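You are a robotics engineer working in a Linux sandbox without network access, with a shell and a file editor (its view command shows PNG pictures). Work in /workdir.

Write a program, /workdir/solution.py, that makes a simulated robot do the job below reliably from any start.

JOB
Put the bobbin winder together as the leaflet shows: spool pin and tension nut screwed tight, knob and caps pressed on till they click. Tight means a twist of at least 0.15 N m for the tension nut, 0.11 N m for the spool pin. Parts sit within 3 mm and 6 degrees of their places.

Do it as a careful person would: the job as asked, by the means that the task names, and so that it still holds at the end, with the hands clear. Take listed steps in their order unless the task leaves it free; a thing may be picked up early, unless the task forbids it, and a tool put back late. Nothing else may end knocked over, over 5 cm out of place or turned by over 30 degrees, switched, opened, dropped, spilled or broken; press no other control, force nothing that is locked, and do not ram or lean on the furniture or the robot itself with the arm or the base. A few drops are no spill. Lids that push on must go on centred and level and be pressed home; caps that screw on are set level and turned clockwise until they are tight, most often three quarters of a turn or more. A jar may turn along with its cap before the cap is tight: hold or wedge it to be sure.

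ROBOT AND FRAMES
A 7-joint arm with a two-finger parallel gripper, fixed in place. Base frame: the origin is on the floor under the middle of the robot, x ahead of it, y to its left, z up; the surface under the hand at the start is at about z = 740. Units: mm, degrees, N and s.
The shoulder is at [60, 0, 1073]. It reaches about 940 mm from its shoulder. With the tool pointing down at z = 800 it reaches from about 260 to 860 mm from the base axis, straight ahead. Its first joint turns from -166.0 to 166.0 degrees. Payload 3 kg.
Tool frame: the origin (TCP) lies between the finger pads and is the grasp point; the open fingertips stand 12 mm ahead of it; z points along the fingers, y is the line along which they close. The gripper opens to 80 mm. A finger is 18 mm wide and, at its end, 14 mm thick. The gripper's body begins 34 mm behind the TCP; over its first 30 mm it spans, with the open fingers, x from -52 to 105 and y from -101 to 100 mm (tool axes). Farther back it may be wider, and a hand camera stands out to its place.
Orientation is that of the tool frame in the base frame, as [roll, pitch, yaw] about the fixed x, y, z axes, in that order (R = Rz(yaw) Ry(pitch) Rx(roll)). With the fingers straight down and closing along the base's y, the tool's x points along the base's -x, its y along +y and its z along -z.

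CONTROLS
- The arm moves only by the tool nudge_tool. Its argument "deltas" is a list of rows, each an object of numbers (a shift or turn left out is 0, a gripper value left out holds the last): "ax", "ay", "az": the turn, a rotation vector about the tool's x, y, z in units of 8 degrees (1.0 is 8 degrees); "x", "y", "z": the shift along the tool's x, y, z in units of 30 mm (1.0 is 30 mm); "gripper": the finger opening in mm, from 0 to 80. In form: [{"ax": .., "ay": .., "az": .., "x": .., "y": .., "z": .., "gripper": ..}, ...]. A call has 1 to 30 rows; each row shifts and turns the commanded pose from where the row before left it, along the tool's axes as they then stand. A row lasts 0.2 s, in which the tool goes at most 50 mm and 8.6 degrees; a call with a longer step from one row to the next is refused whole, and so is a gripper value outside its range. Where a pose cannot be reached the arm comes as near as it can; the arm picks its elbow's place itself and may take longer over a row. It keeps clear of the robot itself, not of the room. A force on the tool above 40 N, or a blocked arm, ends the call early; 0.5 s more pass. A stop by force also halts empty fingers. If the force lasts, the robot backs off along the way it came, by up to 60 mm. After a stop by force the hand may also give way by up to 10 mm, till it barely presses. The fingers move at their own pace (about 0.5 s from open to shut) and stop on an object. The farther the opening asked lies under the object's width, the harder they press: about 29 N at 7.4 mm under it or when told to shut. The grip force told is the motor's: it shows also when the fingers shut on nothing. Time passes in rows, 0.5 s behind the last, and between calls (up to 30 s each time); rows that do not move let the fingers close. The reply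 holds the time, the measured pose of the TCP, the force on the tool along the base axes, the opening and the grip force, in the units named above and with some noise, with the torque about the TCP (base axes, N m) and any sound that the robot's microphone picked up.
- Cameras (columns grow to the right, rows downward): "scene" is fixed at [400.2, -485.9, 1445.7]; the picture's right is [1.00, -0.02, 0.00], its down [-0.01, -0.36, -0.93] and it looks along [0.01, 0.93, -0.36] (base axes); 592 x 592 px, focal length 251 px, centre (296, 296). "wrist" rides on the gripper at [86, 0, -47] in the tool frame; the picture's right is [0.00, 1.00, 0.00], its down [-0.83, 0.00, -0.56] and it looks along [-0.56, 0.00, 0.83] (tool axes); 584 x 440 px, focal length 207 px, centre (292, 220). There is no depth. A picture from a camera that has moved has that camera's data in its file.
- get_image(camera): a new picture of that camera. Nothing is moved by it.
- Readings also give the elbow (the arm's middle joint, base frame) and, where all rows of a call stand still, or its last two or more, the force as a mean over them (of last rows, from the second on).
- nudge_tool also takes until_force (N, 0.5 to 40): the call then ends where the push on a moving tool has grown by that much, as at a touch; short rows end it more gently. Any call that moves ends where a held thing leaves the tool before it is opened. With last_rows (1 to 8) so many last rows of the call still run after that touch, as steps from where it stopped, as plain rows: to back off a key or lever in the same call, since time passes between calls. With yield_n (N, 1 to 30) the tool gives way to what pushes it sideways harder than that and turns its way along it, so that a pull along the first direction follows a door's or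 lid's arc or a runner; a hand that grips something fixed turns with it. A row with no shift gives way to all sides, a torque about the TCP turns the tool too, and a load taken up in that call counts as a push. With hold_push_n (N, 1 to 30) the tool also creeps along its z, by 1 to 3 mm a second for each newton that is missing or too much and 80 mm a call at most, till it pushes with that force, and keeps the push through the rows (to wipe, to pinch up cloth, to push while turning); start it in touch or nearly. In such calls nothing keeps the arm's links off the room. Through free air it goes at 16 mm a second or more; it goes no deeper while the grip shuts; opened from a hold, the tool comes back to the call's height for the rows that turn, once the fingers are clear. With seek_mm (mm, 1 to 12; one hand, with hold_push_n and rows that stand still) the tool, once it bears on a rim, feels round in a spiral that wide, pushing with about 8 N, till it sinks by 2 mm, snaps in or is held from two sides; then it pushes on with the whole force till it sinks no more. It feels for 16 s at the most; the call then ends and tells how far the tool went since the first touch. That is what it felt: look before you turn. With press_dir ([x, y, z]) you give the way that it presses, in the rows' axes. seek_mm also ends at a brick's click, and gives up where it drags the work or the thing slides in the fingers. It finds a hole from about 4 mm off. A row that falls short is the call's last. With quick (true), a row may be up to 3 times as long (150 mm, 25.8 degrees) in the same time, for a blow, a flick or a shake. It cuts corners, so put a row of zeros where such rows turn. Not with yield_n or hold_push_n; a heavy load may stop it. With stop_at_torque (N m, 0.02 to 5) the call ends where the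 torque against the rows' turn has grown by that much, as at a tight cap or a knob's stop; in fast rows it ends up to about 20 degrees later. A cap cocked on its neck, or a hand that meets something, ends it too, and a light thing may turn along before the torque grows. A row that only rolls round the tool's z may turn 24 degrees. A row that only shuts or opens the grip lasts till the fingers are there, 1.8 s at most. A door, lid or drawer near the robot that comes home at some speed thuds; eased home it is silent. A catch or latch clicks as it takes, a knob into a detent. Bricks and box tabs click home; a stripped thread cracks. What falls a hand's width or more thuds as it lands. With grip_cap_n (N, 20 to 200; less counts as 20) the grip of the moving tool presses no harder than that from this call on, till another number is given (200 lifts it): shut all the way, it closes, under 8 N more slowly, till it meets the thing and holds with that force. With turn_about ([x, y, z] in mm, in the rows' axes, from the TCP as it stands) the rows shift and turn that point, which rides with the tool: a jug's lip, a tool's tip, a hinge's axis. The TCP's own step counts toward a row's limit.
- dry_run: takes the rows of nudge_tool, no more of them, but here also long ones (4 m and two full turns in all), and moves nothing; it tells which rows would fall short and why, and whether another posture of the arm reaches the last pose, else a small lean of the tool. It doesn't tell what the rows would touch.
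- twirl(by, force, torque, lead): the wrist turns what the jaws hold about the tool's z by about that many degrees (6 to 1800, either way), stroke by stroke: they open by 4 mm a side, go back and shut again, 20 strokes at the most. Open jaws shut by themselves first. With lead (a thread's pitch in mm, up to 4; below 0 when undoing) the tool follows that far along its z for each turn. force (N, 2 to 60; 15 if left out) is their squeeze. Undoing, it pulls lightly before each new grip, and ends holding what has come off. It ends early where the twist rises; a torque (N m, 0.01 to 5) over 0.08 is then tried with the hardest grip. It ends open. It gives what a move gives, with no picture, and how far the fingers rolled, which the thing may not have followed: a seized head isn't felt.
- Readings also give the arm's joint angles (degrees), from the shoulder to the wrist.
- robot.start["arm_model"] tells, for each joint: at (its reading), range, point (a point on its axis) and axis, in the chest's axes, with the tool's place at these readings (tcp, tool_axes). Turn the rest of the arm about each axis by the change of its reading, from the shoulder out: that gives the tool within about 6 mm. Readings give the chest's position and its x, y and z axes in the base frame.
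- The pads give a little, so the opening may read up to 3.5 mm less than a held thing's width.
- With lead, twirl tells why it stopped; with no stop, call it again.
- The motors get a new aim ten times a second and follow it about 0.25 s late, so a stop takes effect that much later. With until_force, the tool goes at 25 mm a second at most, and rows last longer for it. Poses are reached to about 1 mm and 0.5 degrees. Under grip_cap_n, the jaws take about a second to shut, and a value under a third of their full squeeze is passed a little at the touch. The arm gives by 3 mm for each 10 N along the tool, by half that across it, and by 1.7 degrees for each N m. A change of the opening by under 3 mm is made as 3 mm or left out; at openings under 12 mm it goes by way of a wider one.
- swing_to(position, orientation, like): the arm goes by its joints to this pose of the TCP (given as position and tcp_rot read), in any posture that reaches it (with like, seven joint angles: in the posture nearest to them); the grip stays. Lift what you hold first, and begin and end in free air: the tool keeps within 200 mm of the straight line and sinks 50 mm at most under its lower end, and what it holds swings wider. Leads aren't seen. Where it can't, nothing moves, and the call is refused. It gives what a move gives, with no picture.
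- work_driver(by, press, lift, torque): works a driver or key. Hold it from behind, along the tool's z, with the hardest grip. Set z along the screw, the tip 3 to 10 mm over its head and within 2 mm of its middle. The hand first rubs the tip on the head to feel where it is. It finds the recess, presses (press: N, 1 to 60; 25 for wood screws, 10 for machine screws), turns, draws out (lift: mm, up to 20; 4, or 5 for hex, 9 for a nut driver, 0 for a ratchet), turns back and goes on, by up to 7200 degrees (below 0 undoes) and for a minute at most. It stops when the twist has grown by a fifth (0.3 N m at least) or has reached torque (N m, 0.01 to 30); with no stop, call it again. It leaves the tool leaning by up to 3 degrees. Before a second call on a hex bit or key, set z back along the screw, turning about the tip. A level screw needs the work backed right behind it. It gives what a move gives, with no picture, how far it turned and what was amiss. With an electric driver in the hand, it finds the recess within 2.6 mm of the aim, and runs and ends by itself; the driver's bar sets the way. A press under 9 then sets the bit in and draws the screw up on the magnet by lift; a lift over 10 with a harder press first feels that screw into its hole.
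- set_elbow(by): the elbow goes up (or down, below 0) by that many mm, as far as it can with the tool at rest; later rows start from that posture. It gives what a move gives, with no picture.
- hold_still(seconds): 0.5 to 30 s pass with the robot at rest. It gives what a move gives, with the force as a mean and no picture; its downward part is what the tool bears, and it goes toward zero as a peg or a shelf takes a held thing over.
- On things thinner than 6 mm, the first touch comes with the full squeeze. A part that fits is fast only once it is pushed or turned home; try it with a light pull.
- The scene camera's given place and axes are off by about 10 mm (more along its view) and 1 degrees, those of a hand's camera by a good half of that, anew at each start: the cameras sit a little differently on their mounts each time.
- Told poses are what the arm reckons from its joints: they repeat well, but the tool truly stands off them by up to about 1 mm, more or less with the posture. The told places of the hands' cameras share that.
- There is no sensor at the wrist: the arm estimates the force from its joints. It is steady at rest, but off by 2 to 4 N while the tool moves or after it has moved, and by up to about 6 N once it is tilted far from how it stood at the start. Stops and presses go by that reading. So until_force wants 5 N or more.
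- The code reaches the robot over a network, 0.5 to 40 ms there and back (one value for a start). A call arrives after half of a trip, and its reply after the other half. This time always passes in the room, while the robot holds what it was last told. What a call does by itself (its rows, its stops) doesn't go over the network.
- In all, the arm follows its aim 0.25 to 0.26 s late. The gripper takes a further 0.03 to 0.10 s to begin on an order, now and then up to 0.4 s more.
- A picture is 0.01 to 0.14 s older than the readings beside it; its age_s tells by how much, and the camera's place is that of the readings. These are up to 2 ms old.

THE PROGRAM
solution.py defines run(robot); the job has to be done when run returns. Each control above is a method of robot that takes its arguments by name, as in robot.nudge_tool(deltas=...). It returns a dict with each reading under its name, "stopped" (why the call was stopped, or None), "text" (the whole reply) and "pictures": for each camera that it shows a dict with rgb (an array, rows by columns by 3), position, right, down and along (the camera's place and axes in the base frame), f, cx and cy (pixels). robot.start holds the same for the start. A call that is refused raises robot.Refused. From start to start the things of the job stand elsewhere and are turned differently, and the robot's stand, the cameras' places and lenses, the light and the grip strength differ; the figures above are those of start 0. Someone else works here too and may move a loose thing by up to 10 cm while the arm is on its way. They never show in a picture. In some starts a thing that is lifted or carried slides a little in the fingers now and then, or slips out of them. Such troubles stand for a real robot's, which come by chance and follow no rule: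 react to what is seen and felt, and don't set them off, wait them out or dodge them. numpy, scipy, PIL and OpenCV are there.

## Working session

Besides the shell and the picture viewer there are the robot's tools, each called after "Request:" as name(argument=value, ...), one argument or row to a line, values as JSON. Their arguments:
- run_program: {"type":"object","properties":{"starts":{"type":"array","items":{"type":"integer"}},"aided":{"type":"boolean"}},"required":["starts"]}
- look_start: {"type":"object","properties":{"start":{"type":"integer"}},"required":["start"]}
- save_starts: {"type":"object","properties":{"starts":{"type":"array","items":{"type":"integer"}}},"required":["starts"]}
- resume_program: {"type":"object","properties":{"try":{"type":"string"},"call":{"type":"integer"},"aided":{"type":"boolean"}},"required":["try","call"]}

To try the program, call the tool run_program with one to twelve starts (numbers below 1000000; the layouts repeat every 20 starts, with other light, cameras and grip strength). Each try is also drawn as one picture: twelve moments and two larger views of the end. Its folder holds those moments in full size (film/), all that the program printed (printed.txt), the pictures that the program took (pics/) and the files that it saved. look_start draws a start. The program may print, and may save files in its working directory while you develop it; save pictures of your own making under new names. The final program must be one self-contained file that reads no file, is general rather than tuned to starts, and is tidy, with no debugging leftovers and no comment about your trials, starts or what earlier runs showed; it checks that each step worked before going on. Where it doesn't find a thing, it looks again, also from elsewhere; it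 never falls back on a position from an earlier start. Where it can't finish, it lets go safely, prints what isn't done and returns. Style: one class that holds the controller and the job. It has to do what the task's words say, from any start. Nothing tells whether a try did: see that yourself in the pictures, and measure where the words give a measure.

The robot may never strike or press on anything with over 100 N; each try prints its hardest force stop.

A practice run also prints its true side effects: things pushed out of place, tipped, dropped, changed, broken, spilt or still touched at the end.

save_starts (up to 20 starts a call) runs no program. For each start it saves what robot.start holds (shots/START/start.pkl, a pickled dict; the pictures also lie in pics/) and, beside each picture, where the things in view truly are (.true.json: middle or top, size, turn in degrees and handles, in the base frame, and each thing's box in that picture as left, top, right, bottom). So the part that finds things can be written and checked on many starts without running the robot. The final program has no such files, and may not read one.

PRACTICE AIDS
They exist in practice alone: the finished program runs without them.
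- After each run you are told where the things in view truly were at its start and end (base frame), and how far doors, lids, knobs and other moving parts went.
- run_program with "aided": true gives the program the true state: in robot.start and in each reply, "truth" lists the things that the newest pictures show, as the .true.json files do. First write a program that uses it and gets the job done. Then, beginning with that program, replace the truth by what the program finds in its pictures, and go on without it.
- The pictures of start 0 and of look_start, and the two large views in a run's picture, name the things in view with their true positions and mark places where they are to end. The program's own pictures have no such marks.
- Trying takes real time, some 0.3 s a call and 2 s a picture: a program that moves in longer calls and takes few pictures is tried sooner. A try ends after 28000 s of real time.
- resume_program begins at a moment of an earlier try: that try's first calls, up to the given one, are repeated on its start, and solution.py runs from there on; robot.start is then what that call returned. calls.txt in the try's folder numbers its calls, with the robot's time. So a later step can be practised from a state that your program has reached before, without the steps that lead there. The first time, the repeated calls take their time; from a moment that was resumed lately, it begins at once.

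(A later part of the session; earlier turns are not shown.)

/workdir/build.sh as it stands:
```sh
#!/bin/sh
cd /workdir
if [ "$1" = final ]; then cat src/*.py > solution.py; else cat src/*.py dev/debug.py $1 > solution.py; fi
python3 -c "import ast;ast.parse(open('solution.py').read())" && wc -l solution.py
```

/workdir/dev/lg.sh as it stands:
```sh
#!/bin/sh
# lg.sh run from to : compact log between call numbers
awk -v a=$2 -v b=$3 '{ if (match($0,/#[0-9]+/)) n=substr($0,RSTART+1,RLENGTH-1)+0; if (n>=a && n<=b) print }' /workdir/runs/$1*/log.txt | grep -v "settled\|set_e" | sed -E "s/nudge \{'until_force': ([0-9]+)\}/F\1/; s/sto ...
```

Request:
resume_program(
  try="021_start134",
  call=126,
  aided=true,
)

```text
start 134: the program ran to its end; ended at 451 s after 163 calls; force stops 0; side effects: none; picture: runs/022_start134/film.png
truly, at the start (base frame, mm): drive wheel middle [509.0, 304.0, 761.0], turned -45.0 degrees; winder spindle middle [382.0, 219.0, 768.0], turned -45.0 degrees; steel bobbin middle [410.0, 118.0, 745.0], turned 81.0 degrees; tension disc middle [361.0, 481.0, 760.0], turned -45.0 degrees; tension disc middle [400.0, 442.0, 760.0], turned -45.0 degrees; tension spring middle [215.0, 358.0, 755.0], turned -132.0 degrees; spool felt middle [442.0, 398.0, 760.0], turned -45.0 degrees; orange spool middle [214.0, 585.0, 770.0], turned -165.0 degrees; hub cap middle [231.0, 302.0, 751.0], turned -80.0 degrees; crank knob middle [428.0, 265.0, 764.0], turned 135.0 degrees; tension nut middle [310.0, 509.0, 755.0], turned -127.0 degrees; spool pin middle [258.0, 517.0, 756.0], turned -39.0 degrees; spool cap middle [185.0, 541.0, 755.0], turned 32.0 degrees; winder base middle [315.0, 378.0, 789.0], turned -45.0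 degrees; winder leaflet middle [491.0, 554.0, 881.0], turned -45.0 degrees; work board middle [403.0, 467.0, 749.0], turned -45.0 degrees
truly, at the end (base frame, mm): drive wheel middle [357.0, 335.0, 785.0], turned -47.0 degrees; winder spindle middle [382.0, 219.0, 768.0], turned -45.0 degrees; steel bobbin middle [410.0, 118.0, 745.0], turned 81.0 degrees; tension disc middle [361.0, 481.0, 760.0], turned -45.0 degrees; tension disc middle [400.0, 442.0, 760.0], turned -45.0 degrees; tension spring middle [215.0, 358.0, 755.0], turned -132.0 degrees; spool felt middle [442.0, 398.0, 760.0], turned -45.0 degrees; orange spool middle [214.0, 585.0, 770.0], turned -165.0 degrees; hub cap middle [357.0, 336.0, 804.0], turned 42.0 degrees; crank knob middle [428.0, 265.0, 764.0], turned 135.0 degrees; tension nut middle [310.0, 509.0, 755.0], turned -127.0 degrees; spool pin middle [259.0, 518.0, 756.0], turned 14.0 degrees; spool cap middle [185.0, 541.0, 755.0], turned 32.0 degrees; winder base middle [315.0, 378.0, 789.0], turned -45.0 degrees; work board middle [403.0, 467.0, 749.0], turned -45.0 degrees; winder leaflet middle [491.0, 554.0, 881.0], turned -45.0 degrees
resume done
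```

```bash
cd /workdir; dev/lg.sh 022_start134 0 9999 150; sed -i 's/^//' dev/lg.sh; dev/lg.sh 021_start136 241 350 150
```

```text
== take_stock hub cap #127 
 plate [-0.04 0.14 -0.22] -0.19 crank -1.7 q 0.63 (0s)
 kit [315.25 377.63 748.42] -44.92743303648757
 plate [-0.19 -0.33 0.16] -0.20 crank -2.2 q 0.66 (0s)
 gap None q [0.13, 0.13]
survey #162 felt 76,104 0.83; spool -219,76 t5 0.71; knob 160,-0 t1 0.72; spindle 160,-65 t2 0.63; nut -96,88 t7 0.74; cap -60,43 t3 0.55; cap -207,23
== put_on hub cap #162 
 measured (([-59.92, 43.8 , 34.01]), tilt 180.0 head -100 q 0.52, moved, ([ 0.25, 0.73, -0.59]))
 measured (([-59.91, 43.46, 33.64]), tilt 179.8 head 146 q 0.68, moved, ([-0.02, -0.33, -0.37]))
 direct cost inf (0s)
 direct cost 3.20 (0s)
 move cost 7.18 (2s)
 grasp hub cap [-62.13 43.48 36.03] yaw -180 lean 48 in part [-2.23 0. -2.38] open 34 room [ 1.3 4.56 13.58]
 #174 nudge g34 [-59.64 43.72 68.68] F [-1.1, 0.6, 1.7] w 33.6 
 #179 F7 [-61.83 43.51 40.18] F [0.1, 0.6, 4.7] w 33.6 
 #180 F6 [-62.12 43.36 35.58] F [0.8, 0.4, 4.5] w 33.6 
 #181 nudge g0 [-62.12 43.36 35.68] F [0.4, 1.1, 4.3] w 20.8 
 set down [-160. -8.23 17.12] yaw 90 lean 24
 #187 F7 [-159.9 -7.99 20.98] F [-1.5, 0.9, 3.9] w 20.6 
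 #188 F6 [-160.4 -7.78 17.18] F [-1.7, -0.6, 6.1] w 20.6 
 bottom at -5.6
 #189 nudge g32 [-160.19 -7.85 15.78] F [-1.4, 0.2, 2.8] w 31.5 
 #191 nudge g80 [-159.62 -7.99 51.28] F [-3.9, 1.7, 1.9] w 79.4 
 measured (([-159.19, 0.28, 5.28]), tilt 45.3 head -96 q 0.42, moved, ([ 0.69, -4.76, -2.03]))
 measured (([-160.04, -13.61, 10.86]), tilt 90.0 head 89 q 0.35, moved, ([-0.26, -1.95, 0.66]))
 direct cost 3.60 (0s)
 direct cost 3.20 (0s)
 direct cost 0.47 (0s)
 move cost 4.88 (5s)
 grasp hub cap [-159.97 -7.11 13.86] yaw 89 lean 0 in part [-3. 0. 6.5] open 34 room [ 1.86 6.13 11.02]
 #206 nudge g34 [-159.97 -4.52 57.88] F [-1.5, 0.5, 1.8] w 34.2 
 #212 F7 [-159.9 -7. 18.38] F [-0.5, 0.2, 2.2] w 34.2 
 #213 F6 [-159.97 -7.21 12.98] F [-0.7, 0.2, 4.1] w 34.2 
 #214 nudge g0 [-159.97 -7.35 12.98] F [-0.3, 0.2, 3.3] w 21.0 
 set down [-179.75 -39.57 13.9 ] yaw -120 lean 0
 #220 F7 [-179.32 -39.5 18.08] F [-1.3, 0.9, 3.0] w 21.0 
 #221 F6 [-179.46 -39.64 12.48] F [-1.0, -0.7, 4.7] w 21.0 
 bottom at -9.6
 #222 nudge g32 [-179.39 -39.71 12.48] F [-1.6, -1.2, 3.3] w 31.9 
 #224 nudge g80 [-179.18 -39.64 47.08] F [-1.4, 0.4, 1.8] w 79.8 
 measured (([-176.09, -35.21, 10.86]), tilt 90.0 head -122 q 0.42, moved, ([-0.01, -0.85, 0.5 ]))
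 measured (([-176.13, -35.17, 10.82]), tilt 90.0 head -122 q 0.41, moved, ([ 0.02, 0. , -0.04]))
 direct cost 3.15 (1s)
 grasp hub cap [-183.57 -47.18 15.8 ] yaw 58 lean 22 in part [-4.98 -0. 14.12] open 34 room [ 1.3 6.13 25. ]
 #241 nudge g34 [-179.67 -41.41 56.38] F [-2.7, -0.2, 3.4] w 33.6 
 #250 F7 [-183.5 -47.34 20.58] F [-0.9, 1.2, 3.7] w 33.6 
 #251 F6 [-184.14 -47.41 15.58] F [-1.6, 0.7, 3.7] w 33.6 
 #252 nudge g0 [-184.07 -47.49 15.48] F [-1.9, 0.9, 3.3] w 20.8 
 plate [ 0.04 -0.56 0.23] -0.07 crank -2.1 q 0.68 (0s)
 held [-11.84 -0. 9.81] fit [-12.13 -0.3 10.8 ] tilt 3.6 q 0.83 
 #264 F7 [64.76 0.57 76.18] F [-2.0, 0.9, 1.0] w 20.8 
 #265 F7 [63.98 1.06 65.38] F [-0.7, 1.0, 3.8] w 21.0 
 bottom at 30.7
 #266 nudge g32 [63.91 1.13 65.38] F [-2.5, 1.5, 1.0] w 31.7 
 #268 nudge g80 [63.55 0.21 98.98] F [-2.6, 0.6, -0.7] w 80.0 
 plate [-0.58 -0.26 0.13] -0.15 crank -1.5 q 0.64 (0s)
 gap 1.31 q [0.6, 0.59]
== press hub cap #274 
 #276 nudge g0 [ 23.59 -12.11 78.28] F [-1.5, -0.1, 2.4] w 0.0 
 #282 F7 [59.24 -0.28 80.98] F [-0.4, -0.1, 2.7] w 0.0 
 #283 F28 [59.38 -0.98 75.78] F [-0.2, -0.5, 4.5] w 0.0 stop13 {heard: snap}
 #286 nudge g11 [ 59.59 0.22 105.38] F [-0.9, 1.1, 0.1] w 10.9 
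 #288 nudge g80 [ 59.81 -0.28 140.28] F [-0.7, -0.1, 1.5] w 80.0 
end #289 t451
 #241 nudge g80 [-107.72 -24.15 141.33] F [0.9, 1.7, 0.0] w 79.6 
== take_stock hub cap #241 
 plate [ 0. 0.27 -0.3 ] -0.12 crank -0.3 q 0.87 (0s)
 kit [439.77 45.11 748.37] -89.91741394805445
survey #265 felt 162,131 0.71; spool -263,87 t3 0.48; knob 160,-0 t1 0.68; spindle -19,-85 t1 0.61; nut 41,-90 t5 0.65; cap -122,-24 t90 0.38; cap -23
== put_on hub cap #265 
 measured (([-114.76, -24.78, 10.75]), tilt 90.0 head 177 q 0.73, moved, ([ 0.07, 0.03, -0.47]))
 measured (([-114.75, -24.7 , 10.68]), tilt 90.0 head 177 q 0.61, moved, ([ 0.01, 0.08, -0.07]))
 direct cost 9.23 (0s)
 direct cost 2.18 (0s)
 direct cost 0.47 (0s)
 move cost 4.45 (3s)
 grasp hub cap [-128.76 -24.07 15.65] yaw 177 lean 20 in part [-4.97 0. 14.03] open 34 room [ 1.3 1.82 12.69]
 #282 nudge g34 [-122.32 -24.4 56.93] F [0.1, 1.2, -1.3] w 34.0 
 #287 F7 [-128.22 -23.79 19.73] F [0.2, 0.5, -1.3] w 34.0 
 #288 F6 [-129.42 -24.39 15.43] F [0.5, 0.7, -0.3] w 34.0 
 #289 nudge g0 [-129.42 -24.49 15.43] F [0.5, 0.7, -0.3] w 21.0 
 set down [207.03 20. 15.87] yaw -0 lean 20
 #294 F7 [206.84 19.73 19.93] F [1.4, 0.8, -0.4] w 20.9 
 #295 F6 [208.24 19.43 15.03] F [0.8, 0.9, -0.1] w 20.9 
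 bottom at -9.7
 #296 nudge g32 [208.14 19.43 15.03] F [0.8, 1.0, -0.5] w 31.9 
 #298 nudge g80 [207.74 19.53 49.93] F [1.3, 2.0, 0.0] w 80.0 
 measured (([193.94, 19.95, 10.88]), tilt 90.0 head -2 q 0.65, moved, ([0.35, 0.27, 0.61]))
 measured (([193.96, 20. , 10.86]), tilt 90.0 head -1 q 0.70, moved, ([ 0.03, 0.12, -0.02]))
 direct cost 2.17 (1s)
 grasp hub cap [202.62 19.86 16.11] yaw -1 lean 46 in part [-5.25 0. 8.66] open 34 room [ 1.3 6.13 17.27]
 #313 nudge g34 [201.14 19.54 56.53] F [0.0, 2.1, -0.6] w 34.4 
 #321 F7 [202.64 20.84 20.43] F [-1.3, 0.7, 1.8] w 34.4 
 #322 F6 [202.74 19.24 16.23] F [-1.3, 0.3, 0.3] w 34.4 
 #323 nudge g0 [202.64 19.34 16.23] F [-0.7, 0.4, 1.0] w 21.0 
 plate [-0.32 -0.13 -0.34] -0.05 crank -0.4 q 0.80 (0s)
 held [ 2.21 -0. 9.97] fit [ 1.39 0.01 11.01] tilt 0.1 q 0.79 
 #335 F7 [63.22 3.54 68.93] F [1.0, 0.1, 1.3] w 21.0 
 #338 F7 [64.02 3.04 63.43] F [0.0, 2.3, 2.4] w 21.0 stop9 
 #339 F7 [64.12 3.14 63.43] F [-0.5, 2.2, 2.0] w 21.0 stop4 
 #340 nudge {hold_push_n: 8, seek_mm: 4} [65.32 3.63 63.63] F [0.6, 2.0, 0.2] w 21.0 stopped in row 5: it sank and bears again, or is held from two si
 #341 F7 [65.32 3.63 63.63] F [0.8, 2.0, 0.7] w 21.0 stop3 
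!! #341 insert (the hub cap does not go on its post)
 set down [202.64 19.34 16.23] yaw -1 lean 46
 #346 F7 [202.74 19.64 19.73] F [-0.1, 0.3, 1.6] w 21.0 
 #347 F6 [203.04 19.64 16.03] F [-1.7, 0.8, 3.7] w 21.0 
 bottom at -9.3
 #348 nudge g32 [202.84 19.74 15.13] F [-1.5, 1.2, 2.3] w 32.0 
 #350 nudge g80 [202.84 19.44 50.43] F [-0.2, 1.6, -0.6] w 80.0 
== take_stock hub cap #350 
 plate [ 1.63 -0.43 -0.02] -0.03 crank -0.4 q 0.86 (0s)
 kit [439.35 43.48 748.37] -89.91741394805445
```

```bash
cd /workdir; ./build.sh; mkdir -p old/src_023; cp src/* old/src_023/
```

```text
1810 solution.py
```

Request:
run_program(
  starts=[200,201,202,203,204,205,206,207,208,209,210,211],
)

```text
start 200: the program ran to its end; ended at 1796 s after 996 calls; force stops 1, the hardest at 41 N; side effects: none; picture: runs/023_start200/film.png
truly, at the start (base frame, mm): drive wheel middle [544.0, 269.0, 761.0], turned -45.0 degrees; winder spindle middle [417.0, 184.0, 768.0], turned -45.0 degrees; steel bobbin middle [265.0, 295.0, 753.0], turned 166.0 degrees; tension disc middle [396.0, 445.0, 760.0], turned -45.0 degrees; tension disc middle [435.0, 407.0, 760.0], turned -45.0 degrees; tension spring middle [240.0, 429.0, 755.0], turned -136.0 degrees; spool felt middle [477.0, 363.0, 760.0], turned -45.0 degrees; orange spool middle [165.0, 306.0, 755.0], turned -47.0 degrees; hub cap middle [347.0, 173.0, 747.0], turned -78.0 degrees; crank knob middle [463.0, 230.0, 764.0], turned 135.0 degrees; tension nut middle [255.0, 478.0, 755.0], turned -111.0 degrees; spool pin middle [207.0, 399.0, 756.0], turned -138.0 degrees; spool cap middle [152.0, 518.0, 747.0], turned 56.0 degrees; green bobbin middle [1.0, 543.0, 745.0], turned 135.0 degrees; yellow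 bobbin middle [46.0, 588.0, 745.0], turned 135.0 degrees; blue bobbin middle [-42.0, 587.0, 745.0], turned 135.0 degrees
truly, at the end (base frame, mm): drive wheel middle [391.0, 302.0, 785.0], turned -44.0 degrees; winder spindle middle [350.0, 342.0, 792.0], turned 22.0 degrees; steel bobbin middle [350.0, 342.0, 803.0], turned -56.0 degrees; tension disc middle [302.0, 354.0, 797.0], turned 12.0 degrees; spool felt middle [305.0, 414.0, 787.0], turned -19.0 degrees; orange spool middle [304.0, 414.0, 812.0], turned 69.0 degrees; hub cap middle [392.0, 302.0, 806.0], turned -26.0 degrees; crank knob middle [416.0, 279.0, 801.0], turned 147.0 degrees; tension nut middle [302.0, 354.0, 821.0], turned -172.0 degrees; spool cap middle [305.0, 414.0, 842.0], turned 19.0 degrees; winder base middle [348.0, 344.0, 789.0], turned -44.0 degrees; work board middle [438.0, 431.0, 749.0], turned -45.0 degrees; winder leaflet middle [526.0, 519.0, 881.0], turned -45.0 degrees; yellow bobbin middle [46.0, 588.0, 745.0], turned 135.0 degrees; green bobbin middle [1.0, 543.0, 745.0], turned 135.0 degrees
tension disc: the tension disc has slipped in the fingers
tension nut: the tension nut has slipped in the fingers
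tension nut: the tension nut has slipped in the fingers
spool pin: the spool pin has slipped in the fingers
The bobbin winder is assembled.

start 201: the program ran to its end; ended at 1536 s after 847 calls; force stops 1, the hardest at 40 N; side effects: none; picture: runs/023_start201/film.png
truly, at the start (base frame, mm): drive wheel middle [474.0, 339.0, 761.0], turned -45.0 degrees; winder spindle middle [346.0, 255.0, 768.0], turned -45.0 degrees; steel bobbin middle [330.0, 208.0, 752.0], turned -54.0 degrees; tension disc middle [325.0, 516.0, 760.0], turned -45.0 degrees; tension disc middle [364.0, 477.0, 760.0], turned -45.0 degrees; tension spring middle [213.0, 571.0, 755.0], turned 112.0 degrees; spool felt middle [407.0, 434.0, 760.0], turned -45.0 degrees; orange spool middle [170.0, 719.0, 755.0], turned 26.0 degrees; hub cap middle [369.0, 147.0, 747.0], turned 75.0 degrees; crank knob middle [300.0, 274.0, 757.0], turned 14.0 degrees; tension nut middle [113.0, 470.0, 755.0], turned 180.0 degrees; spool pin middle [252.0, 589.0, 756.0], turned -102.0 degrees; spool cap middle [192.0, 329.0, 747.0], turned 164.0 degrees; winder leaflet middle [455.0, 590.0, 881.0], turned -45.0 degrees; winder base middle [279.0, 414.0, 789.0], turned -45.0 degrees; work board middle [368.0, 502.0, 749.0], turned -45.0 degrees
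truly, at the end (base frame, mm): drive wheel middle [321.0, 372.0, 785.0], turned -42.0 degrees; winder spindle middle [280.0, 411.0, 792.0], turned 19.0 degrees; steel bobbin middle [280.0, 411.0, 803.0], turned -59.0 degrees; tension disc middle [232.0, 423.0, 794.0], turned 40.0 degrees; tension disc middle [232.0, 424.0, 797.0], turned 17.0 degrees; tension spring middle [232.0, 424.0, 806.0], turned 143.0 degrees; spool felt middle [235.0, 484.0, 787.0], turned 27.0 degrees; orange spool middle [235.0, 484.0, 812.0], turned -155.0 degrees; hub cap middle [322.0, 372.0, 804.0], turned 54.0 degrees; crank knob middle [346.0, 349.0, 801.0], turned -13.0 degrees; tension nut middle [232.0, 423.0, 821.0], turned 161.0 degrees; spool cap middle [235.0, 484.0, 843.0], turned -155.0 degrees; winder base middle [278.0, 413.0, 789.0], turned -44.0 degrees; work board middle [368.0, 502.0, 749.0], turned -45.0 degrees; winder leaflet middle [455.0, 590.0, 881.0], turned -45.0 degrees; yellow bobbin middle [-25.0, 658.0, 745.0], turned 135.0 degrees
spool cap: the fingers have missed the spool cap
The bobbin winder is assembled.

start 202: the program ran to its end; ended at 1394 s after 750 calls; force stops 0; side effects: none; picture: runs/023_start202/film.png
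truly, at the start (base frame, mm): drive wheel middle [509.0, 445.0, 761.0], turned -45.0 degrees; winder spindle middle [382.0, 361.0, 768.0], turned -45.0 degrees; steel bobbin middle [412.0, 288.0, 753.0], turned -37.0 degrees; tension disc middle [361.0, 622.0, 760.0], turned -45.0 degrees; tension disc middle [400.0, 583.0, 760.0], turned -45.0 degrees; tension spring middle [237.0, 634.0, 755.0], turned 125.0 degrees; spool felt middle [442.0, 540.0, 760.0], turned -45.0 degrees; orange spool middle [229.0, 772.0, 770.0], turned -82.0 degrees; hub cap middle [460.0, 361.0, 755.0], turned 135.0 degrees; crank knob middle [428.0, 407.0, 764.0], turned 135.0 degrees; tension nut middle [213.0, 663.0, 755.0], turned 117.0 degrees; spool pin middle [206.0, 495.0, 755.0], turned -121.0 degrees; spool cap middle [285.0, 390.0, 752.0], turned -49.0 degrees; winder base middle [315.0, 520.0, 789.0], turned -45.0 degrees; work board middle [403.0, 608.0, 749.0], turned -45.0 degrees; winder leaflet middle [491.0, 696.0, 881.0], turned -45.0 degrees
truly, at the end (base frame, mm): drive wheel middle [356.0, 478.0, 785.0], turned -45.0 degrees; winder spindle middle [316.0, 517.0, 792.0], turned 14.0 degrees; steel bobbin middle [316.0, 517.0, 803.0], turned 161.0 degrees; tension disc middle [268.0, 529.0, 794.0], turned 59.0 degrees; tension disc middle [268.0, 529.0, 797.0], turned 48.0 degrees; tension spring middle [267.0, 528.0, 806.0], turned 101.0 degrees; spool felt middle [270.0, 589.0, 787.0], turned 51.0 degrees; orange spool middle [271.0, 589.0, 812.0], turned 8.0 degrees; hub cap middle [357.0, 477.0, 804.0], turned 104.0 degrees; crank knob middle [380.0, 454.0, 801.0], turned 158.0 degrees; tension nut middle [267.0, 529.0, 821.0], turned 98.0 degrees;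 spool cap middle [270.0, 589.0, 842.0], turned 36.0 degrees; winder base middle [314.0, 519.0, 789.0], turned -44.0 degrees; work board middle [403.0, 608.0, 749.0], turned -45.0 degrees; winder leaflet middle [491.0, 696.0, 881.0], turned -45.0 degrees; yellow bobbin middle [11.0, 764.0, 745.0], turned 135.0 degrees
The bobbin winder is assembled.

start 203: the program ran to its end; ended at 1462 s after 780 calls; force stops 1, the hardest at 42 N; side effects: none; picture: runs/023_start203/film.png
truly, at the start (base frame, mm): drive wheel middle [509.0, 375.0, 761.0], turned -45.0 degrees; winder spindle middle [346.0, 295.0, 768.0], turned 95.0 degrees; steel bobbin middle [209.0, 385.0, 745.0], turned -31.0 degrees; tension disc middle [361.0, 552.0, 760.0], turned -45.0 degrees; tension disc middle [400.0, 513.0, 760.0], turned -45.0 degrees; tension spring middle [227.0, 558.0, 755.0], turned -168.0 degrees; spool felt middle [442.0, 469.0, 760.0], turned -45.0 degrees; orange spool middle [151.0, 584.0, 770.0], turned -34.0 degrees; hub cap middle [409.0, 193.0, 751.0], turned 75.0 degrees; crank knob middle [428.0, 336.0, 764.0], turned 135.0 degrees; tension nut middle [289.0, 644.0, 755.0], turned -139.0 degrees; spool pin middle [154.0, 521.0, 756.0], turned -172.0 degrees; spool cap middle [57.0, 555.0, 747.0], turned -46.0 degrees; green bobbin middle [-34.0, 649.0, 745.0], turned 135.0 degrees; yellow bobbin middle [11.0, 694.0, 745.0], turned 135.0 degrees; winder base middle [315.0, 449.0, 789.0], turned -45.0 degrees
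truly, at the end (base frame, mm): drive wheel middle [357.0, 408.0, 785.0], turned -44.0 degrees; winder spindle middle [317.0, 449.0, 792.0], turned 134.0 degrees; steel bobbin middle [317.0, 449.0, 803.0], turned 77.0 degrees; tension disc middle [269.0, 461.0, 797.0], turned 3.0 degrees; spool felt middle [272.0, 521.0, 787.0], turned 34.0 degrees; orange spool middle [272.0, 521.0, 812.0], turned -53.0 degrees; hub cap middle [358.0, 408.0, 806.0], turned 75.0 degrees; crank knob middle [381.0, 384.0, 801.0], turned 167.0 degrees; tension nut middle [269.0, 460.0, 821.0], turned -94.0 degrees; spool cap middle [272.0, 520.0, 842.0], turned -72.0 degrees; winder base middle [315.0, 450.0, 789.0], turned -45.0 degrees; work board middle [404.0, 538.0, 749.0], turned -45.0 degrees; winder leaflet middle [491.0, 625.0, 881.0], turned -45.0 degrees; yellow bobbin middle [11.0, 694.0, 745.0], turned 135.0 degrees; green bobbin middle [-34.0, 649.0, 745.0], turned 135.0 degrees
hub cap: the fingers have missed the hub cap
The bobbin winder is assembled.

start 204: the program ran to its end; ended at 1430 s after 755 calls; force stops 0; side effects: none; picture: runs/023_start204/film.png
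truly, at the start (base frame, mm): drive wheel middle [509.0, 304.0, 761.0], turned -45.0 degrees; winder spindle middle [382.0, 219.0, 768.0], turned -45.0 degrees; steel bobbin middle [408.0, 138.0, 753.0], turned 134.0 degrees; tension disc middle [361.0, 481.0, 760.0], turned -45.0 degrees; tension disc middle [400.0, 442.0, 760.0], turned -45.0 degrees; tension spring middle [332.0, 541.0, 755.0], turned 34.0 degrees; spool felt middle [442.0, 398.0, 760.0], turned -45.0 degrees; orange spool middle [44.0, 475.0, 762.0], turned -28.0 degrees; hub cap middle [296.0, 266.0, 755.0], turned 62.0 degrees; crank knob middle [428.0, 265.0, 764.0], turned 135.0 degrees; tension nut middle [214.0, 512.0, 755.0], turned 108.0 degrees; spool pin middle [284.0, 570.0, 756.0], turned -92.0 degrees; spool cap middle [252.0, 308.0, 755.0], turned 124.0 degrees; green bobbin middle [-34.0, 578.0, 745.0], turned 135.0 degrees; yellow bobbin middle [11.0, 623.0, 745.0], turned 135.0 degrees; blue bobbin middle [-78.0, 622.0, 745.0], turned 135.0 degrees
truly, at the end (base frame, mm): drive wheel middle [358.0, 337.0, 785.0], turned -43.0 degrees; winder spindle middle [317.0, 378.0, 792.0], turned 11.0 degrees; steel bobbin middle [317.0, 378.0, 803.0], turned -28.0 degrees; tension disc middle [269.0, 390.0, 797.0], turned 48.0 degrees; tension spring middle [269.0, 390.0, 806.0], turned 73.0 degrees; spool felt middle [272.0, 450.0, 787.0], turned 26.0 degrees; orange spool middle [272.0, 450.0, 812.0], turned -44.0 degrees; hub cap middle [358.0, 338.0, 804.0], turned 115.0 degrees; crank knob middle [383.0, 314.0, 801.0], turned 170.0 degrees; tension nut middle [269.0, 389.0, 821.0], turned 75.0 degrees; spool cap middle [272.0, 450.0, 842.0], turned -149.0 degrees; winder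 base middle [315.0, 380.0, 789.0], turned -44.0 degrees; work board middle [404.0, 468.0, 749.0], turned -45.0 degrees; winder leaflet middle [498.0, 557.0, 881.0], turned -47.0 degrees; yellow bobbin middle [11.0, 623.0, 745.0], turned 135.0 degrees; green bobbin middle [-34.0, 578.0, 745.0], turned 135.0 degrees
The bobbin winder is assembled.

start 205: the program ran to its end; ended at 1408 s after 765 calls; force stops 0; side effects: none; picture: runs/023_start205/film.png
truly, at the start (base frame, mm): drive wheel middle [615.0, 410.0, 761.0], turned -45.0 degrees; winder spindle middle [401.0, 384.0, 768.0], turned 71.0 degrees; steel bobbin middle [482.0, 289.0, 753.0], turned 30.0 degrees; tension disc middle [467.0, 587.0, 760.0], turned -45.0 degrees; tension disc middle [506.0, 548.0, 760.0], turned -45.0 degrees; spool felt middle [548.0, 504.0, 760.0], turned -45.0 degrees; orange spool middle [299.0, 629.0, 770.0], turned 39.0 degrees; hub cap middle [437.0, 322.0, 755.0], turned -41.0 degrees; crank knob middle [285.0, 575.0, 757.0], turned 16.0 degrees; tension nut middle [234.0, 545.0, 755.0], turned 168.0 degrees; spool pin middle [361.0, 658.0, 786.0], turned 135.0 degrees; spool cap middle [317.0, 713.0, 755.0], turned -45.0 degrees
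truly, at the end (base frame, mm): drive wheel middle [462.0, 443.0, 785.0], turned -44.0 degrees; winder spindle middle [422.0, 484.0, 792.0], turned 154.0 degrees; steel bobbin middle [422.0, 484.0, 803.0], turned 107.0 degrees; tension disc middle [374.0, 496.0, 797.0], turned 51.0 degrees; tension spring middle [375.0, 496.0, 806.0], turned -4.0 degrees; spool felt middle [377.0, 556.0, 787.0], turned 27.0 degrees; orange spool middle [377.0, 556.0, 812.0], turned 47.0 degrees; hub cap middle [463.0, 443.0, 804.0], turned -24.0 degrees; crank knob middle [487.0, 420.0, 801.0], turned -53.0 degrees; tension nut middle [374.0, 496.0, 821.0], turned 146.0 degrees; spool cap middle [377.0, 556.0, 842.0], turned -101.0 degrees; winder base middle [420.0, 485.0, 789.0], turned -45.0 degrees; work board middle [510.0, 573.0, 749.0], turned -45.0 degrees; winder leaflet middle [597.0, 661.0, 881.0], turned -45.0 degrees; yellow bobbin middle [117.0, 729.0, 745.0], turned 135.0 degrees
The bobbin winder is assembled.

start 206: the program ran to its end; ended at 1481 s after 775 calls; force stops 0; side effects: none; picture: runs/023_start206/film.png
truly, at the start (base frame, mm): drive wheel middle [438.0, 375.0, 761.0], turned -45.0 degrees; winder spindle middle [290.0, 279.0, 768.0], turned -99.0 degrees; steel bobbin middle [207.0, 318.0, 745.0], turned 16.0 degrees; tension disc middle [290.0, 552.0, 760.0], turned -45.0 degrees; tension disc middle [329.0, 513.0, 760.0], turned -45.0 degrees; spool felt middle [371.0, 469.0, 760.0], turned -45.0 degrees; orange spool middle [180.0, 667.0, 770.0], turned 57.0 degrees; hub cap middle [389.0, 290.0, 755.0], turned 135.0 degrees; crank knob middle [188.0, 385.0, 757.0], turned -140.0 degrees; tension nut middle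 [118.0, 459.0, 755.0], turned 52.0 degrees; spool pin middle [70.0, 494.0, 756.0], turned -138.0 degrees; spool cap middle [127.0, 651.0, 755.0], turned 104.0 degrees; folded green t-shirt middle [569.0, 173.0, 771.0], turned -44.0 degrees; folded grey t-shirt middle [573.0, 183.0, 750.0], turned -46.0 degrees; winder base middle [244.0, 449.0, 789.0], turned -45.0 degrees; work board middle [332.0, 537.0, 749.0], turned -45.0 degrees
truly, at the end (base frame, mm): drive wheel middle [286.0, 408.0, 785.0], turned -43.0 degrees; winder spindle middle [245.0, 448.0, 792.0], turned -39.0 degrees; steel bobbin middle [245.0, 448.0, 803.0], turned 114.0 degrees; tension disc middle [198.0, 461.0, 797.0], turned 36.0 degrees; tension disc middle [197.0, 460.0, 794.0], turned 58.0 degrees; tension spring middle [198.0, 461.0, 806.0], turned 5.0 degrees; spool felt middle [201.0, 521.0, 787.0], turned 44.0 degrees; orange spool middle [201.0, 521.0, 812.0], turned 113.0 degrees; hub cap middle [286.0, 408.0, 804.0], turned -102.0 degrees; crank knob middle [310.0, 385.0, 801.0], turned -31.0 degrees; tension nut middle [197.0, 460.0, 821.0], turned 107.0 degrees; spool cap middle [201.0, 521.0, 842.0], turned 134.0 degrees; winder base middle [243.0, 450.0, 789.0], turned -45.0 degrees; work board middle [333.0, 538.0, 749.0], turned -45.0 degrees; winder leaflet middle [420.0, 625.0, 881.0], turned -45.0 degrees; yellow bobbin middle [-60.0, 694.0, 745.0], turned 135.0 degrees
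The bobbin winder is assembled.

start 207: the program ran to its end; ended at 1532 s after 836 calls; force stops 0; side effects: none; picture: runs/023_start207/film.png
truly, at the start (base frame, mm): drive wheel middle [474.0, 410.0, 761.0], turned -45.0 degrees; winder spindle middle [346.0, 325.0, 768.0], turned -45.0 degrees; steel bobbin middle [378.0, 209.0, 745.0], turned 168.0 degrees; tension disc middle [364.0, 548.0, 760.0], turned -45.0 degrees; spool felt middle [407.0, 504.0, 760.0], turned -45.0 degrees; orange spool middle [107.0, 487.0, 762.0], turned 115.0 degrees; folded green t-shirt middle [604.0, 209.0, 771.0], turned -44.0 degrees; folded grey t-shirt middle [609.0, 219.0, 750.0], turned -46.0 degrees; winder base middle [279.0, 484.0, 789.0], turned -45.0 degrees
truly, at the end (base frame, mm): drive wheel middle [322.0, 443.0, 785.0], turned -44.0 degrees; winder spindle middle [282.0, 483.0, 792.0], turned 23.0 degrees; steel bobbin middle [282.0, 483.0, 803.0], turned -176.0 degrees; tension disc middle [234.0, 495.0, 794.0], turned 13.0 degrees; tension disc middle [233.0, 495.0, 797.0], turned 14.0 degrees; tension spring middle [233.0, 495.0, 806.0], turned 99.0 degrees; spool felt middle [236.0, 555.0, 787.0], turned 36.0 degrees; orange spool middle [235.0, 556.0, 812.0], turned 82.0 degrees; hub cap middle [322.0, 443.0, 804.0], turned 172.0 degrees; crank knob middle [346.0, 419.0, 801.0], turned -50.0 degrees; tension nut middle [233.0, 495.0, 821.0], turned 146.0 degrees; spool cap middle [236.0, 555.0, 842.0], turned -59.0 degrees; winder base middle [279.0, 485.0, 789.0], turned -44.0 degrees; work board middle [369.0, 573.0, 749.0], turned -45.0 degrees; winder leaflet middle [456.0, 661.0, 881.0], turned -45.0 degrees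; yellow bobbin middle [-25.0, 729.0, 745.0], turned 135.0 degrees
tension disc: the tension disc has slipped in the fingers
The bobbin winder is assembled.

start 208: the program ran to its end; ended at 1749 s after 938 calls; force stops 0; side effects: none; picture: runs/023_start208/film.png
truly, at the start (base frame, mm): drive wheel middle [509.0, 445.0, 761.0], turned -45.0 degrees; winder spindle middle [369.0, 345.0, 768.0], turned -79.0 degrees; steel bobbin middle [296.0, 396.0, 753.0], turned -52.0 degrees; tension disc middle [361.0, 622.0, 760.0], turned -45.0 degrees; tension disc middle [400.0, 583.0, 760.0], turned -45.0 degrees; tension spring middle [252.0, 708.0, 755.0], turned -57.0 degrees; spool felt middle [442.0, 540.0, 760.0], turned -45.0 degrees; orange spool middle [241.0, 750.0, 770.0], turned -129.0 degrees; hub cap middle [260.0, 436.0, 755.0], turned 80.0 degrees; crank knob middle [428.0, 407.0, 764.0], turned 135.0 degrees; tension nut middle [221.0, 651.0, 755.0], turned 11.0 degrees; spool pin middle [159.0, 566.0, 756.0], turned 96.0 degrees; spool cap middle [149.0, 709.0, 752.0], turned -155.0 degrees; winder base middle [315.0, 520.0, 789.0], turned -45.0 degrees; work board middle [403.0, 608.0, 749.0], turned -45.0 degrees; folded green t-shirt middle [640.0, 244.0, 771.0], turned -44.0 degrees
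truly, at the end (base frame, mm): drive wheel middle [356.0, 478.0, 785.0], turned -44.0 degrees; winder spindle middle [316.0, 519.0, 792.0], turned -44.0 degrees; steel bobbin middle [316.0, 519.0, 803.0], turned 37.0 degrees; tension disc middle [269.0, 530.0, 797.0], turned 52.0 degrees; tension spring middle [269.0, 531.0, 806.0], turned -71.0 degrees; spool felt middle [272.0, 591.0, 787.0], turned 28.0 degrees; orange spool middle [272.0, 591.0, 812.0], turned -66.0 degrees; hub cap middle [357.0, 478.0, 804.0], turned 125.0 degrees; crank knob middle [381.0, 454.0, 801.0], turned 165.0 degrees; tension nut middle [268.0, 530.0, 821.0], turned 22.0 degrees; spool pin middle [271.0, 590.0, 806.0], turned 156.0 degrees; spool cap middle [110.0, 776.0, 747.0], turned -141.0 degrees; winder base middle [314.0, 520.0, 789.0], turned -45.0 degrees; work board middle [403.0, 608.0, 749.0], turned -45.0 degrees; winder leaflet middle [491.0, 696.0, 881.0], turned -45.0 degrees; yellow bobbin middle [11.0, 764.0, 745.0], turned 135.0 degrees
spool cap: the spool cap is not where it was
spool cap: the spool cap is not where it was
spool cap: there is no room for the hand
spool cap: the spool cap is not where it was
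spool cap: the fingers have missed the spool cap
spool cap: the spool cap is not where it was
spool cap: the spool cap is not to be seen
spool cap: the spool cap is not where it was
Stopped: no way was found to fit the spool cap. Not done: spool cap.

start 209: the program ran to its end; ended at 1528 s after 849 calls; force stops 0; side effects: none; picture: runs/023_start209/film.png
truly, at the start (base frame, mm): drive wheel middle [651.0, 304.0, 761.0], turned -45.0 degrees; winder spindle middle [466.0, 248.0, 768.0], turned 64.0 degrees; steel bobbin middle [565.0, 119.0, 745.0], turned -7.0 degrees; tension disc middle [502.0, 481.0, 760.0], turned -45.0 degrees; tension disc middle [541.0, 442.0, 760.0], turned -45.0 degrees; tension spring middle [334.0, 445.0, 755.0], turned 126.0 degrees; spool felt middle [585.0, 399.0, 760.0], turned -45.0 degrees; orange spool middle [356.0, 594.0, 770.0], turned -131.0 degrees; hub cap middle [601.0, 219.0, 755.0], turned 135.0 degrees; crank knob middle [492.0, 214.0, 757.0], turned -109.0 degrees; tension nut middle [357.0, 528.0, 755.0], turned 75.0 degrees; spool pin middle [449.0, 505.0, 756.0], turned 145.0 degrees; spool cap middle [243.0, 503.0, 755.0], turned -52.0 degrees; winder base middle [456.0, 378.0, 789.0], turned -45.0 degrees; green bobbin middle [107.0, 578.0, 745.0], turned 135.0 degrees; yellow bobbin middle [152.0, 623.0, 745.0], turned 135.0 degrees
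truly, at the end (base frame, mm): drive wheel middle [499.0, 336.0, 785.0], turned -44.0 degrees; winder spindle middle [457.0, 375.0, 792.0], turned 134.0 degrees; steel bobbin middle [457.0, 375.0, 803.0], turned -177.0 degrees; tension disc middle [410.0, 387.0, 797.0], turned 175.0 degrees; spool felt middle [411.0, 447.0, 787.0], turned 17.0 degrees; orange spool middle [411.0, 447.0, 812.0], turned -111.0 degrees; hub cap middle [498.0, 335.0, 804.0], turned -112.0 degrees; crank knob middle [523.0, 312.0, 801.0], turned -39.0 degrees; tension nut middle [409.0, 386.0, 821.0], turned 95.0 degrees; spool cap middle [411.0, 446.0, 842.0], turned -55.0 degrees; winder base middle [455.0, 377.0, 789.0], turned -44.0 degrees; work board middle [545.0, 467.0, 749.0], turned -45.0 degrees; winder leaflet middle [633.0, 554.0, 881.0], turned -45.0 degrees; yellow bobbin middle [152.0, 623.0, 745.0], turned 135.0 degrees; green bobbin middle [107.0, 578.0, 745.0], turned 135.0 degrees
tension disc: the tension disc has slipped in the fingers
The bobbin winder is assembled.

start 210: the program ran to its end; ended at 1396 s after 759 calls; force stops 0; side effects: none; picture: runs/023_start210/film.png
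truly, at the start (base frame, mm): drive wheel middle [544.0, 339.0, 761.0], turned -45.0 degrees; winder spindle middle [417.0, 255.0, 768.0], turned -45.0 degrees; steel bobbin middle [385.0, 202.0, 745.0], turned -17.0 degrees; tension disc middle [396.0, 516.0, 760.0], turned -45.0 degrees; tension disc middle [435.0, 477.0, 760.0], turned -45.0 degrees; tension spring middle [350.0, 562.0, 755.0], turned -45.0 degrees; spool felt middle [477.0, 434.0, 760.0], turned -45.0 degrees; orange spool middle [120.0, 499.0, 770.0], turned 98.0 degrees; hub cap middle [318.0, 277.0, 747.0], turned 108.0 degrees; crank knob middle [463.0, 301.0, 764.0], turned 135.0 degrees; tension nut middle [241.0, 402.0, 755.0], turned -63.0 degrees; spool pin middle [192.0, 504.0, 756.0], turned -140.0 degrees; spool cap middle [172.0, 579.0, 755.0], turned -94.0 degrees; winder base middle [350.0, 414.0, 789.0], turned -45.0 degrees; folded green t-shirt middle [675.0, 138.0, 771.0], turned -44.0 degrees; work board middle [438.0, 502.0, 749.0], turned -45.0 degrees
truly, at the end (base frame, mm): drive wheel middle [393.0, 371.0, 785.0], turned -44.0 degrees; winder spindle middle [352.0, 411.0, 792.0], turned -10.0 degrees; steel bobbin middle [352.0, 411.0, 803.0], turned 86.0 degrees; tension disc middle [305.0, 424.0, 797.0], turned 34.0 degrees; spool felt middle [308.0, 484.0, 787.0], turned 24.0 degrees; orange spool middle [308.0, 484.0, 812.0], turned 78.0 degrees; hub cap middle [393.0, 371.0, 804.0], turned 162.0 degrees; crank knob middle [417.0, 347.0, 801.0], turned 169.0 degrees; tension nut middle [304.0, 424.0, 821.0], turned -21.0 degrees; spool cap middle [308.0, 484.0, 842.0], turned -108.0 degrees; winder base middle [350.0, 413.0, 789.0], turned -45.0 degrees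; work board middle [439.0, 502.0, 749.0], turned -45.0 degrees; winder leaflet middle [526.0, 589.0, 881.0], turned -45.0 degrees; yellow bobbin middle [46.0, 658.0, 745.0], turned 135.0 degrees; green bobbin middle [1.0, 614.0, 745.0], turned 135.0 degrees
The bobbin winder is assembled.

start 211: the program ran to its end; ended at 4563 s after 880 calls; force stops 0; side effects: none; picture: runs/023_start211/film.png
truly, at the start (base frame, mm): drive wheel middle [544.0, 410.0, 761.0], turned -45.0 degrees; winder spindle middle [417.0, 325.0, 768.0], turned -45.0 degrees; steel bobbin middle [454.0, 284.0, 753.0], turned -45.0 degrees; tension disc middle [396.0, 587.0, 760.0], turned -45.0 degrees; tension disc middle [435.0, 548.0, 760.0], turned -45.0 degrees; tension spring middle [326.0, 674.0, 755.0], turned 56.0 degrees; spool felt middle [477.0, 504.0, 760.0], turned -45.0 degrees; orange spool middle [288.0, 706.0, 770.0], turned -162.0 degrees; hub cap middle [568.0, 329.0, 747.0], turned 145.0 degrees; crank knob middle [365.0, 613.0, 757.0], turned 145.0 degrees; tension nut middle [269.0, 598.0, 755.0], turned -47.0 degrees; spool pin middle [195.0, 559.0, 756.0], turned 140.0 degrees; spool cap middle [307.0, 371.0, 753.0], turned -119.0 degrees; folded green t-shirt middle [675.0, 209.0, 771.0], turned -44.0 degrees; folded grey t-shirt middle [679.0, 219.0, 750.0], turned -46.0 degrees; winder base middle [350.0, 484.0, 789.0], turned -45.0 degrees
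truly, at the end (base frame, mm): drive wheel middle [389.0, 434.0, 785.0], turned -41.0 degrees; winder spindle middle [344.0, 470.0, 792.0], turned -10.0 degrees; steel bobbin middle [295.0, 477.0, 801.0], turned -98.0 degrees; tension disc middle [238.0, 469.0, 750.0], turned -16.0 degrees; tension disc middle [295.0, 477.0, 794.0], turned -8.0 degrees; tension spring middle [296.0, 476.0, 814.0], turned 36.0 degrees; spool felt middle [474.0, 501.0, 760.0], turned -45.0 degrees; orange spool middle [219.0, 638.0, 770.0], turned -83.0 degrees; hub cap middle [389.0, 434.0, 804.0], turned 114.0 degrees; crank knob middle [415.0, 412.0, 801.0], turned -63.0 degrees; tension nut middle [295.0, 476.0, 828.0], turned -107.0 degrees; spool pin middle [191.0, 556.0, 756.0], turned 135.0 degrees; spool cap middle [299.0, 362.0, 751.0], turned -111.0 degrees; winder base middle [342.0, 471.0, 789.0], turned -38.0 degrees; work board middle [435.0, 570.0, 749.0], turned -45.0 degrees; winder leaflet middle [522.0, 657.0, 881.0], turned -45.0 degrees
tension disc: the tension disc has slipped in the fingers
tension disc: the tension disc is not where it was
tension nut: the tension nut is not screwed down
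tension nut: the tension nut is not screwed down
tension nut: the tension nut is not screwed down
tension nut: the tension nut is not screwed down
tension nut: the tension nut is not screwed down
tension nut: the tension nut is not screwed down
tension nut: the tension nut is not screwed down
tension nut: the tension nut is not screwed down
Stopped: no way was found to fit the tension nut. Not done: tension nut, spool pin, spool felt, spool, spool cap.
```

```bash
cd /workdir; for s in 200 203 201; do echo "#### $s"; grep -n "heard\|above 40\|force on the tool" runs/023_start$s/log.txt | sed -E "s/Tz [-0-9.]+//" | cut -c1-230; done
```

```text
#### 200
60:    #143 t212 nudge {'until_force': 28}  [59.97  1.17 76.73] F [-0.5, 0.5, 0.5]  w 0.0 stopped in row 14: F {'heard': 'snap'}
62:    #147 t221 nudge {'until_force': 40}  [60.12  1.32 77.33] F [1.3, 0.6, -1.8]  w 0.0 stopped in row 16: the force on the tool passed its limit at 41 N (the 
132:    #280 t400 nudge {'until_force': 28}  [95.47  1.63 81.13] F [1.3, -2.7, 4.4]  w 0.0 stopped in row 17: F {'heard': 'snap'}
469:    #984 t1781 nudge {'until_force': 34}  [-81.37  17.94 113.03] F [0.3, -0.6, -1.4]  w 0.0 stopped in row 16: F {'heard': 'snap'}
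#### 203
79:    #203 t301 nudge {'until_force': 28}  [59.46  0.21 77.01] F [-2.4, 0.9, 4.3]  w 0.0 stopped in row 15: F {'heard': 'snap'}
81:    #207 t311 nudge {'until_force': 40}  [59.04  0.36 77.01] F [-3.0, -2.1, 5.6]  w 0.0 stopped in row 19: the force on the tool passed its limit at 42 N (the 
145:    #335 t480 nudge {'until_force': 28}  [95.11  1.69 81.21] F [0.3, 0.6, 6.0]  w 0.0 stopped in row 17: F {'heard': 'snap'}
374:    #768 t1446 nudge {'until_force': 28}  [-80.29  20.95 113.41] F [-3.5, -2.2, 5.0]  w 0.0 stopped in row 16: F {'heard': 'snap'}
#### 201
58:    #143 t209 nudge {'until_force': 28}  [60.13 -0.16 75.85] F [-0.9, -2.4, 2.9]  w 0.0 stopped in row 14: F {'heard': 'snap'}
125:    #288 t410 nudge {'until_force': 28}  [94.    2.22 81.25] F [2.3, -1.2, 4.0]  w 0.0 stopped in row 15: F {'heard': 'snap'}
394:    #832 t1512 nudge {'until_force': 28}  [-80.98  18.44 114.55] F [0.2, -1.8, 4.3]  w 0.0 stopped in row 15: F {'heard': 'snap'}
396:    #836 t1522 nudge {'until_force': 40}  [-80.84  18.87 114.35] F [1.9, -2.8, 4.3]  w 0.0 stopped in row 17: the force on the tool passed its limit at 40 N (the 
```

```bash
cd /workdir; for s in 200 203; do echo "#### $s"; dev/lg.sh 023_start$s 0 9999 190 | awk '/== press hub/{p=1} /== put_on winder/{p=0} p' ; done
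```

```text
#### 200
== press hub cap #133 
 #135 nudge g0 [ 89.2 -24.61 77.73] F [1.6, 0.9, -2.0] w 0.0 
 #138 F7 [60.19 0.11 80.43] F [1.7, -0.4, -1.5] w 0.0 
 #143 F28 [59.97 1.17 76.73] F [-0.5, 0.5, 0.5] w 0.0 stop14 {heard: snap}
 #145 F34 [59.76 0.11 76.63] F [-0.6, -1.0, 1.7] w 0.0 stop15 
 #147 F40 [60.12 1.32 77.33] F [1.3, 0.6, -1.8] w 0.0 stopped in row 16: the force on the tool passed its limit at 41 N (the 
#### 203
== press hub cap #193 
 #195 nudge g0 [ 89.74 -25.66 78.21] F [-1.7, 1.9, 1.7] w 0.0 
 #198 F7 [60.88 -0.92 81.11] F [-0.2, 1.6, -0.4] w 0.0 
 #203 F28 [59.46 0.21 77.01] F [-2.4, 0.9, 4.3] w 0.0 stop15 {heard: snap}
 #205 F34 [61.44 -1.21 77.11] F [-0.1, 2.6, 0.5] w 0.0 stop16 
 #207 F40 [59.04 0.36 77.01] F [-3.0, -2.1, 5.6] w 0.0 stopped in row 19: the force on the tool passed its limit at 42 N (the 
```

```bash
cd /workdir; echo; for f in runs/0{19,20,21,23}_*/log.txt; do echo -n "$(echo $f | cut -c6-17): "; awk '/^== press/{printf "| %s ", $3; p=1; next} /^==/{p=0} p && /until_force.: (2|3|4)[0-9]/{ s=$0; gsub(/[][]/," ",s); n=split(s,a," "); h=""; if (match($0,/heard.: .[a-z, ]+/)) h=substr($0,RSTART+9,RLENGTH-9); printf "%s z%.1f %s; ", a[5], a[8], h}' $f; echo; done | sed "s/}//g" | cut -c1-260
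```

```text
019_start10/: 
019_start5/l: 
020_start100: | hub 25 z75.5 ; | crank 25 z81.3 ; | spool 25 z113.2 snap; 32 z113.0 ; 
020_start101: | hub 25 z75.1 snap; 32 z75.1 ; | crank 25 z80.9 ; | spool 25 z113.0 snap; 32 z113.0 ; 
020_start102: | hub 25 z74.7 ; | crank 25 z80.4 ; | spool 25 z112.2 snap; 32 z112.2 ; 
020_start103: | hub 25 z75.7 ; | crank 25 z81.1 snap, pop; 32 z81.1 snap; | spool 25 z113.2 ; 
020_start105: | hub 25 z76.0 snap; 32 z76.0 ; | crank 25 z81.5 ; | spool 25 z113.5 snap; 32 z113.4 ; 
020_start106: | hub 25 z76.8 snap; 32 z76.8 ; | crank 25 z81.3 ; | spool 25 z113.2 snap; 32 z113.0 ; 
020_start110: | hub 25 z75.3 snap; 32 z75.3 ; | crank 25 z81.0 ; | spool 25 z112.9 snap; 32 z112.9 ; 
020_start111: | hub 25 z75.2 ; | crank 25 z81.0 ; | spool 25 z113.7 ; 32 z112.6 snap; 39 z112.4 ; | spool 
020_start112: | hub 25 z76.8 snap; 32 z76.1 ; | crank 25 z81.4 snap; 32 z81.4 ; 
020_start113: | hub 25 z76.0 ; | crank 25 z81.7 ; 
020_start118: | hub 25 z75.7 snap; 32 z75.6 ; 
020_start119: | hub 25 z75.7 snap; 32 z75.7 ; | crank 25 z81.2 ; | spool 25 z113.0 ; 
021_start124: | hub 33 z75.3 snap; | crank 33 z81.0 snap, pop; 40 z80.9 ; 40 z81.1 ; 
021_start126: | hub 33 z75.0 snap; | crank 33 z81.1 snap; | spool 33 z112.7 snap; 
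021_start127: | hub 33 z75.6 snap; 
021_start128: | hub 33 z75.7 snap; | crank 33 z81.4 snap, pop; 40 z81.2 snap; | spool 33 z113.4 snap; 
021_start129: | hub 33 z76.0 snap; | crank 33 z81.0 snap, pop; 40 z81.1 ; 40 z81.1 ; | spool 33 z113.4 snap; 
021_start132: | hub 33 z76.3 snap; | crank 33 z81.6 snap; | spool 33 z113.5 snap; 
021_start133: | hub 33 z75.8 snap; | crank 33 z81.4 snap; 
021_start134: 
021_start135: 
021_start136: 
021_start137: | hub 33 z76.6 snap; 
021_start138: | hub 33 z75.1 snap; | crank 33 z80.5 snap; 
023_start200: | hub 28 z76.7 snap; 34 z76.6 ; 40 z77.3 ; | crank 28 z81.1 snap; | spool 28 z114.3 ; 34 z113.0 snap; 
023_start201: | hub 28 z75.8 snap; | crank 28 z81.2 snap; | spool 28 z114.5 snap; 34 z114.5 ; 40 z114.3 ; 
023_start202: | hub 28 z75.6 snap; | crank 28 z81.2 snap; | spool 28 z113.2 snap; 
023_start203: | hub 28 z77.0 snap; 34 z77.1 ; 40 z77.0 ; | crank 28 z81.2 snap; | spool 28 z113.4 snap; 
023_start204: | hub 28 z76.6 ; 34 z75.6 snap; | crank 28 z81.2 snap; | spool 28 z113.2 snap; 
023_start205: | hub 28 z75.3 snap; | crank 28 z80.7 snap; | spool 28 z114.0 ; 34 z112.7 snap; 
023_start206: | hub 28 z76.7 snap; 34 z75.5 ; | crank 28 z81.5 snap; | spool 28 z113.2 snap; 
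023_start207: | hub 28 z76.0 snap; | crank 28 z81.8 snap; | spool 28 z113.3 snap; 
023_start208: | hub 28 z75.6 snap; | crank 28 z81.2 snap; 
023_start209: | hub 28 z75.0 snap; | crank 28 z80.8 snap; | spool 28 z113.8 ; 34 z112.4 snap; 
023_start210: | hub 28 z75.4 snap; | crank 28 z80.9 snap; | spool 28 z113.5 snap; 
023_start211: | hub 28 z75.0 snap; | crank 28 z80.6 snap; 
```

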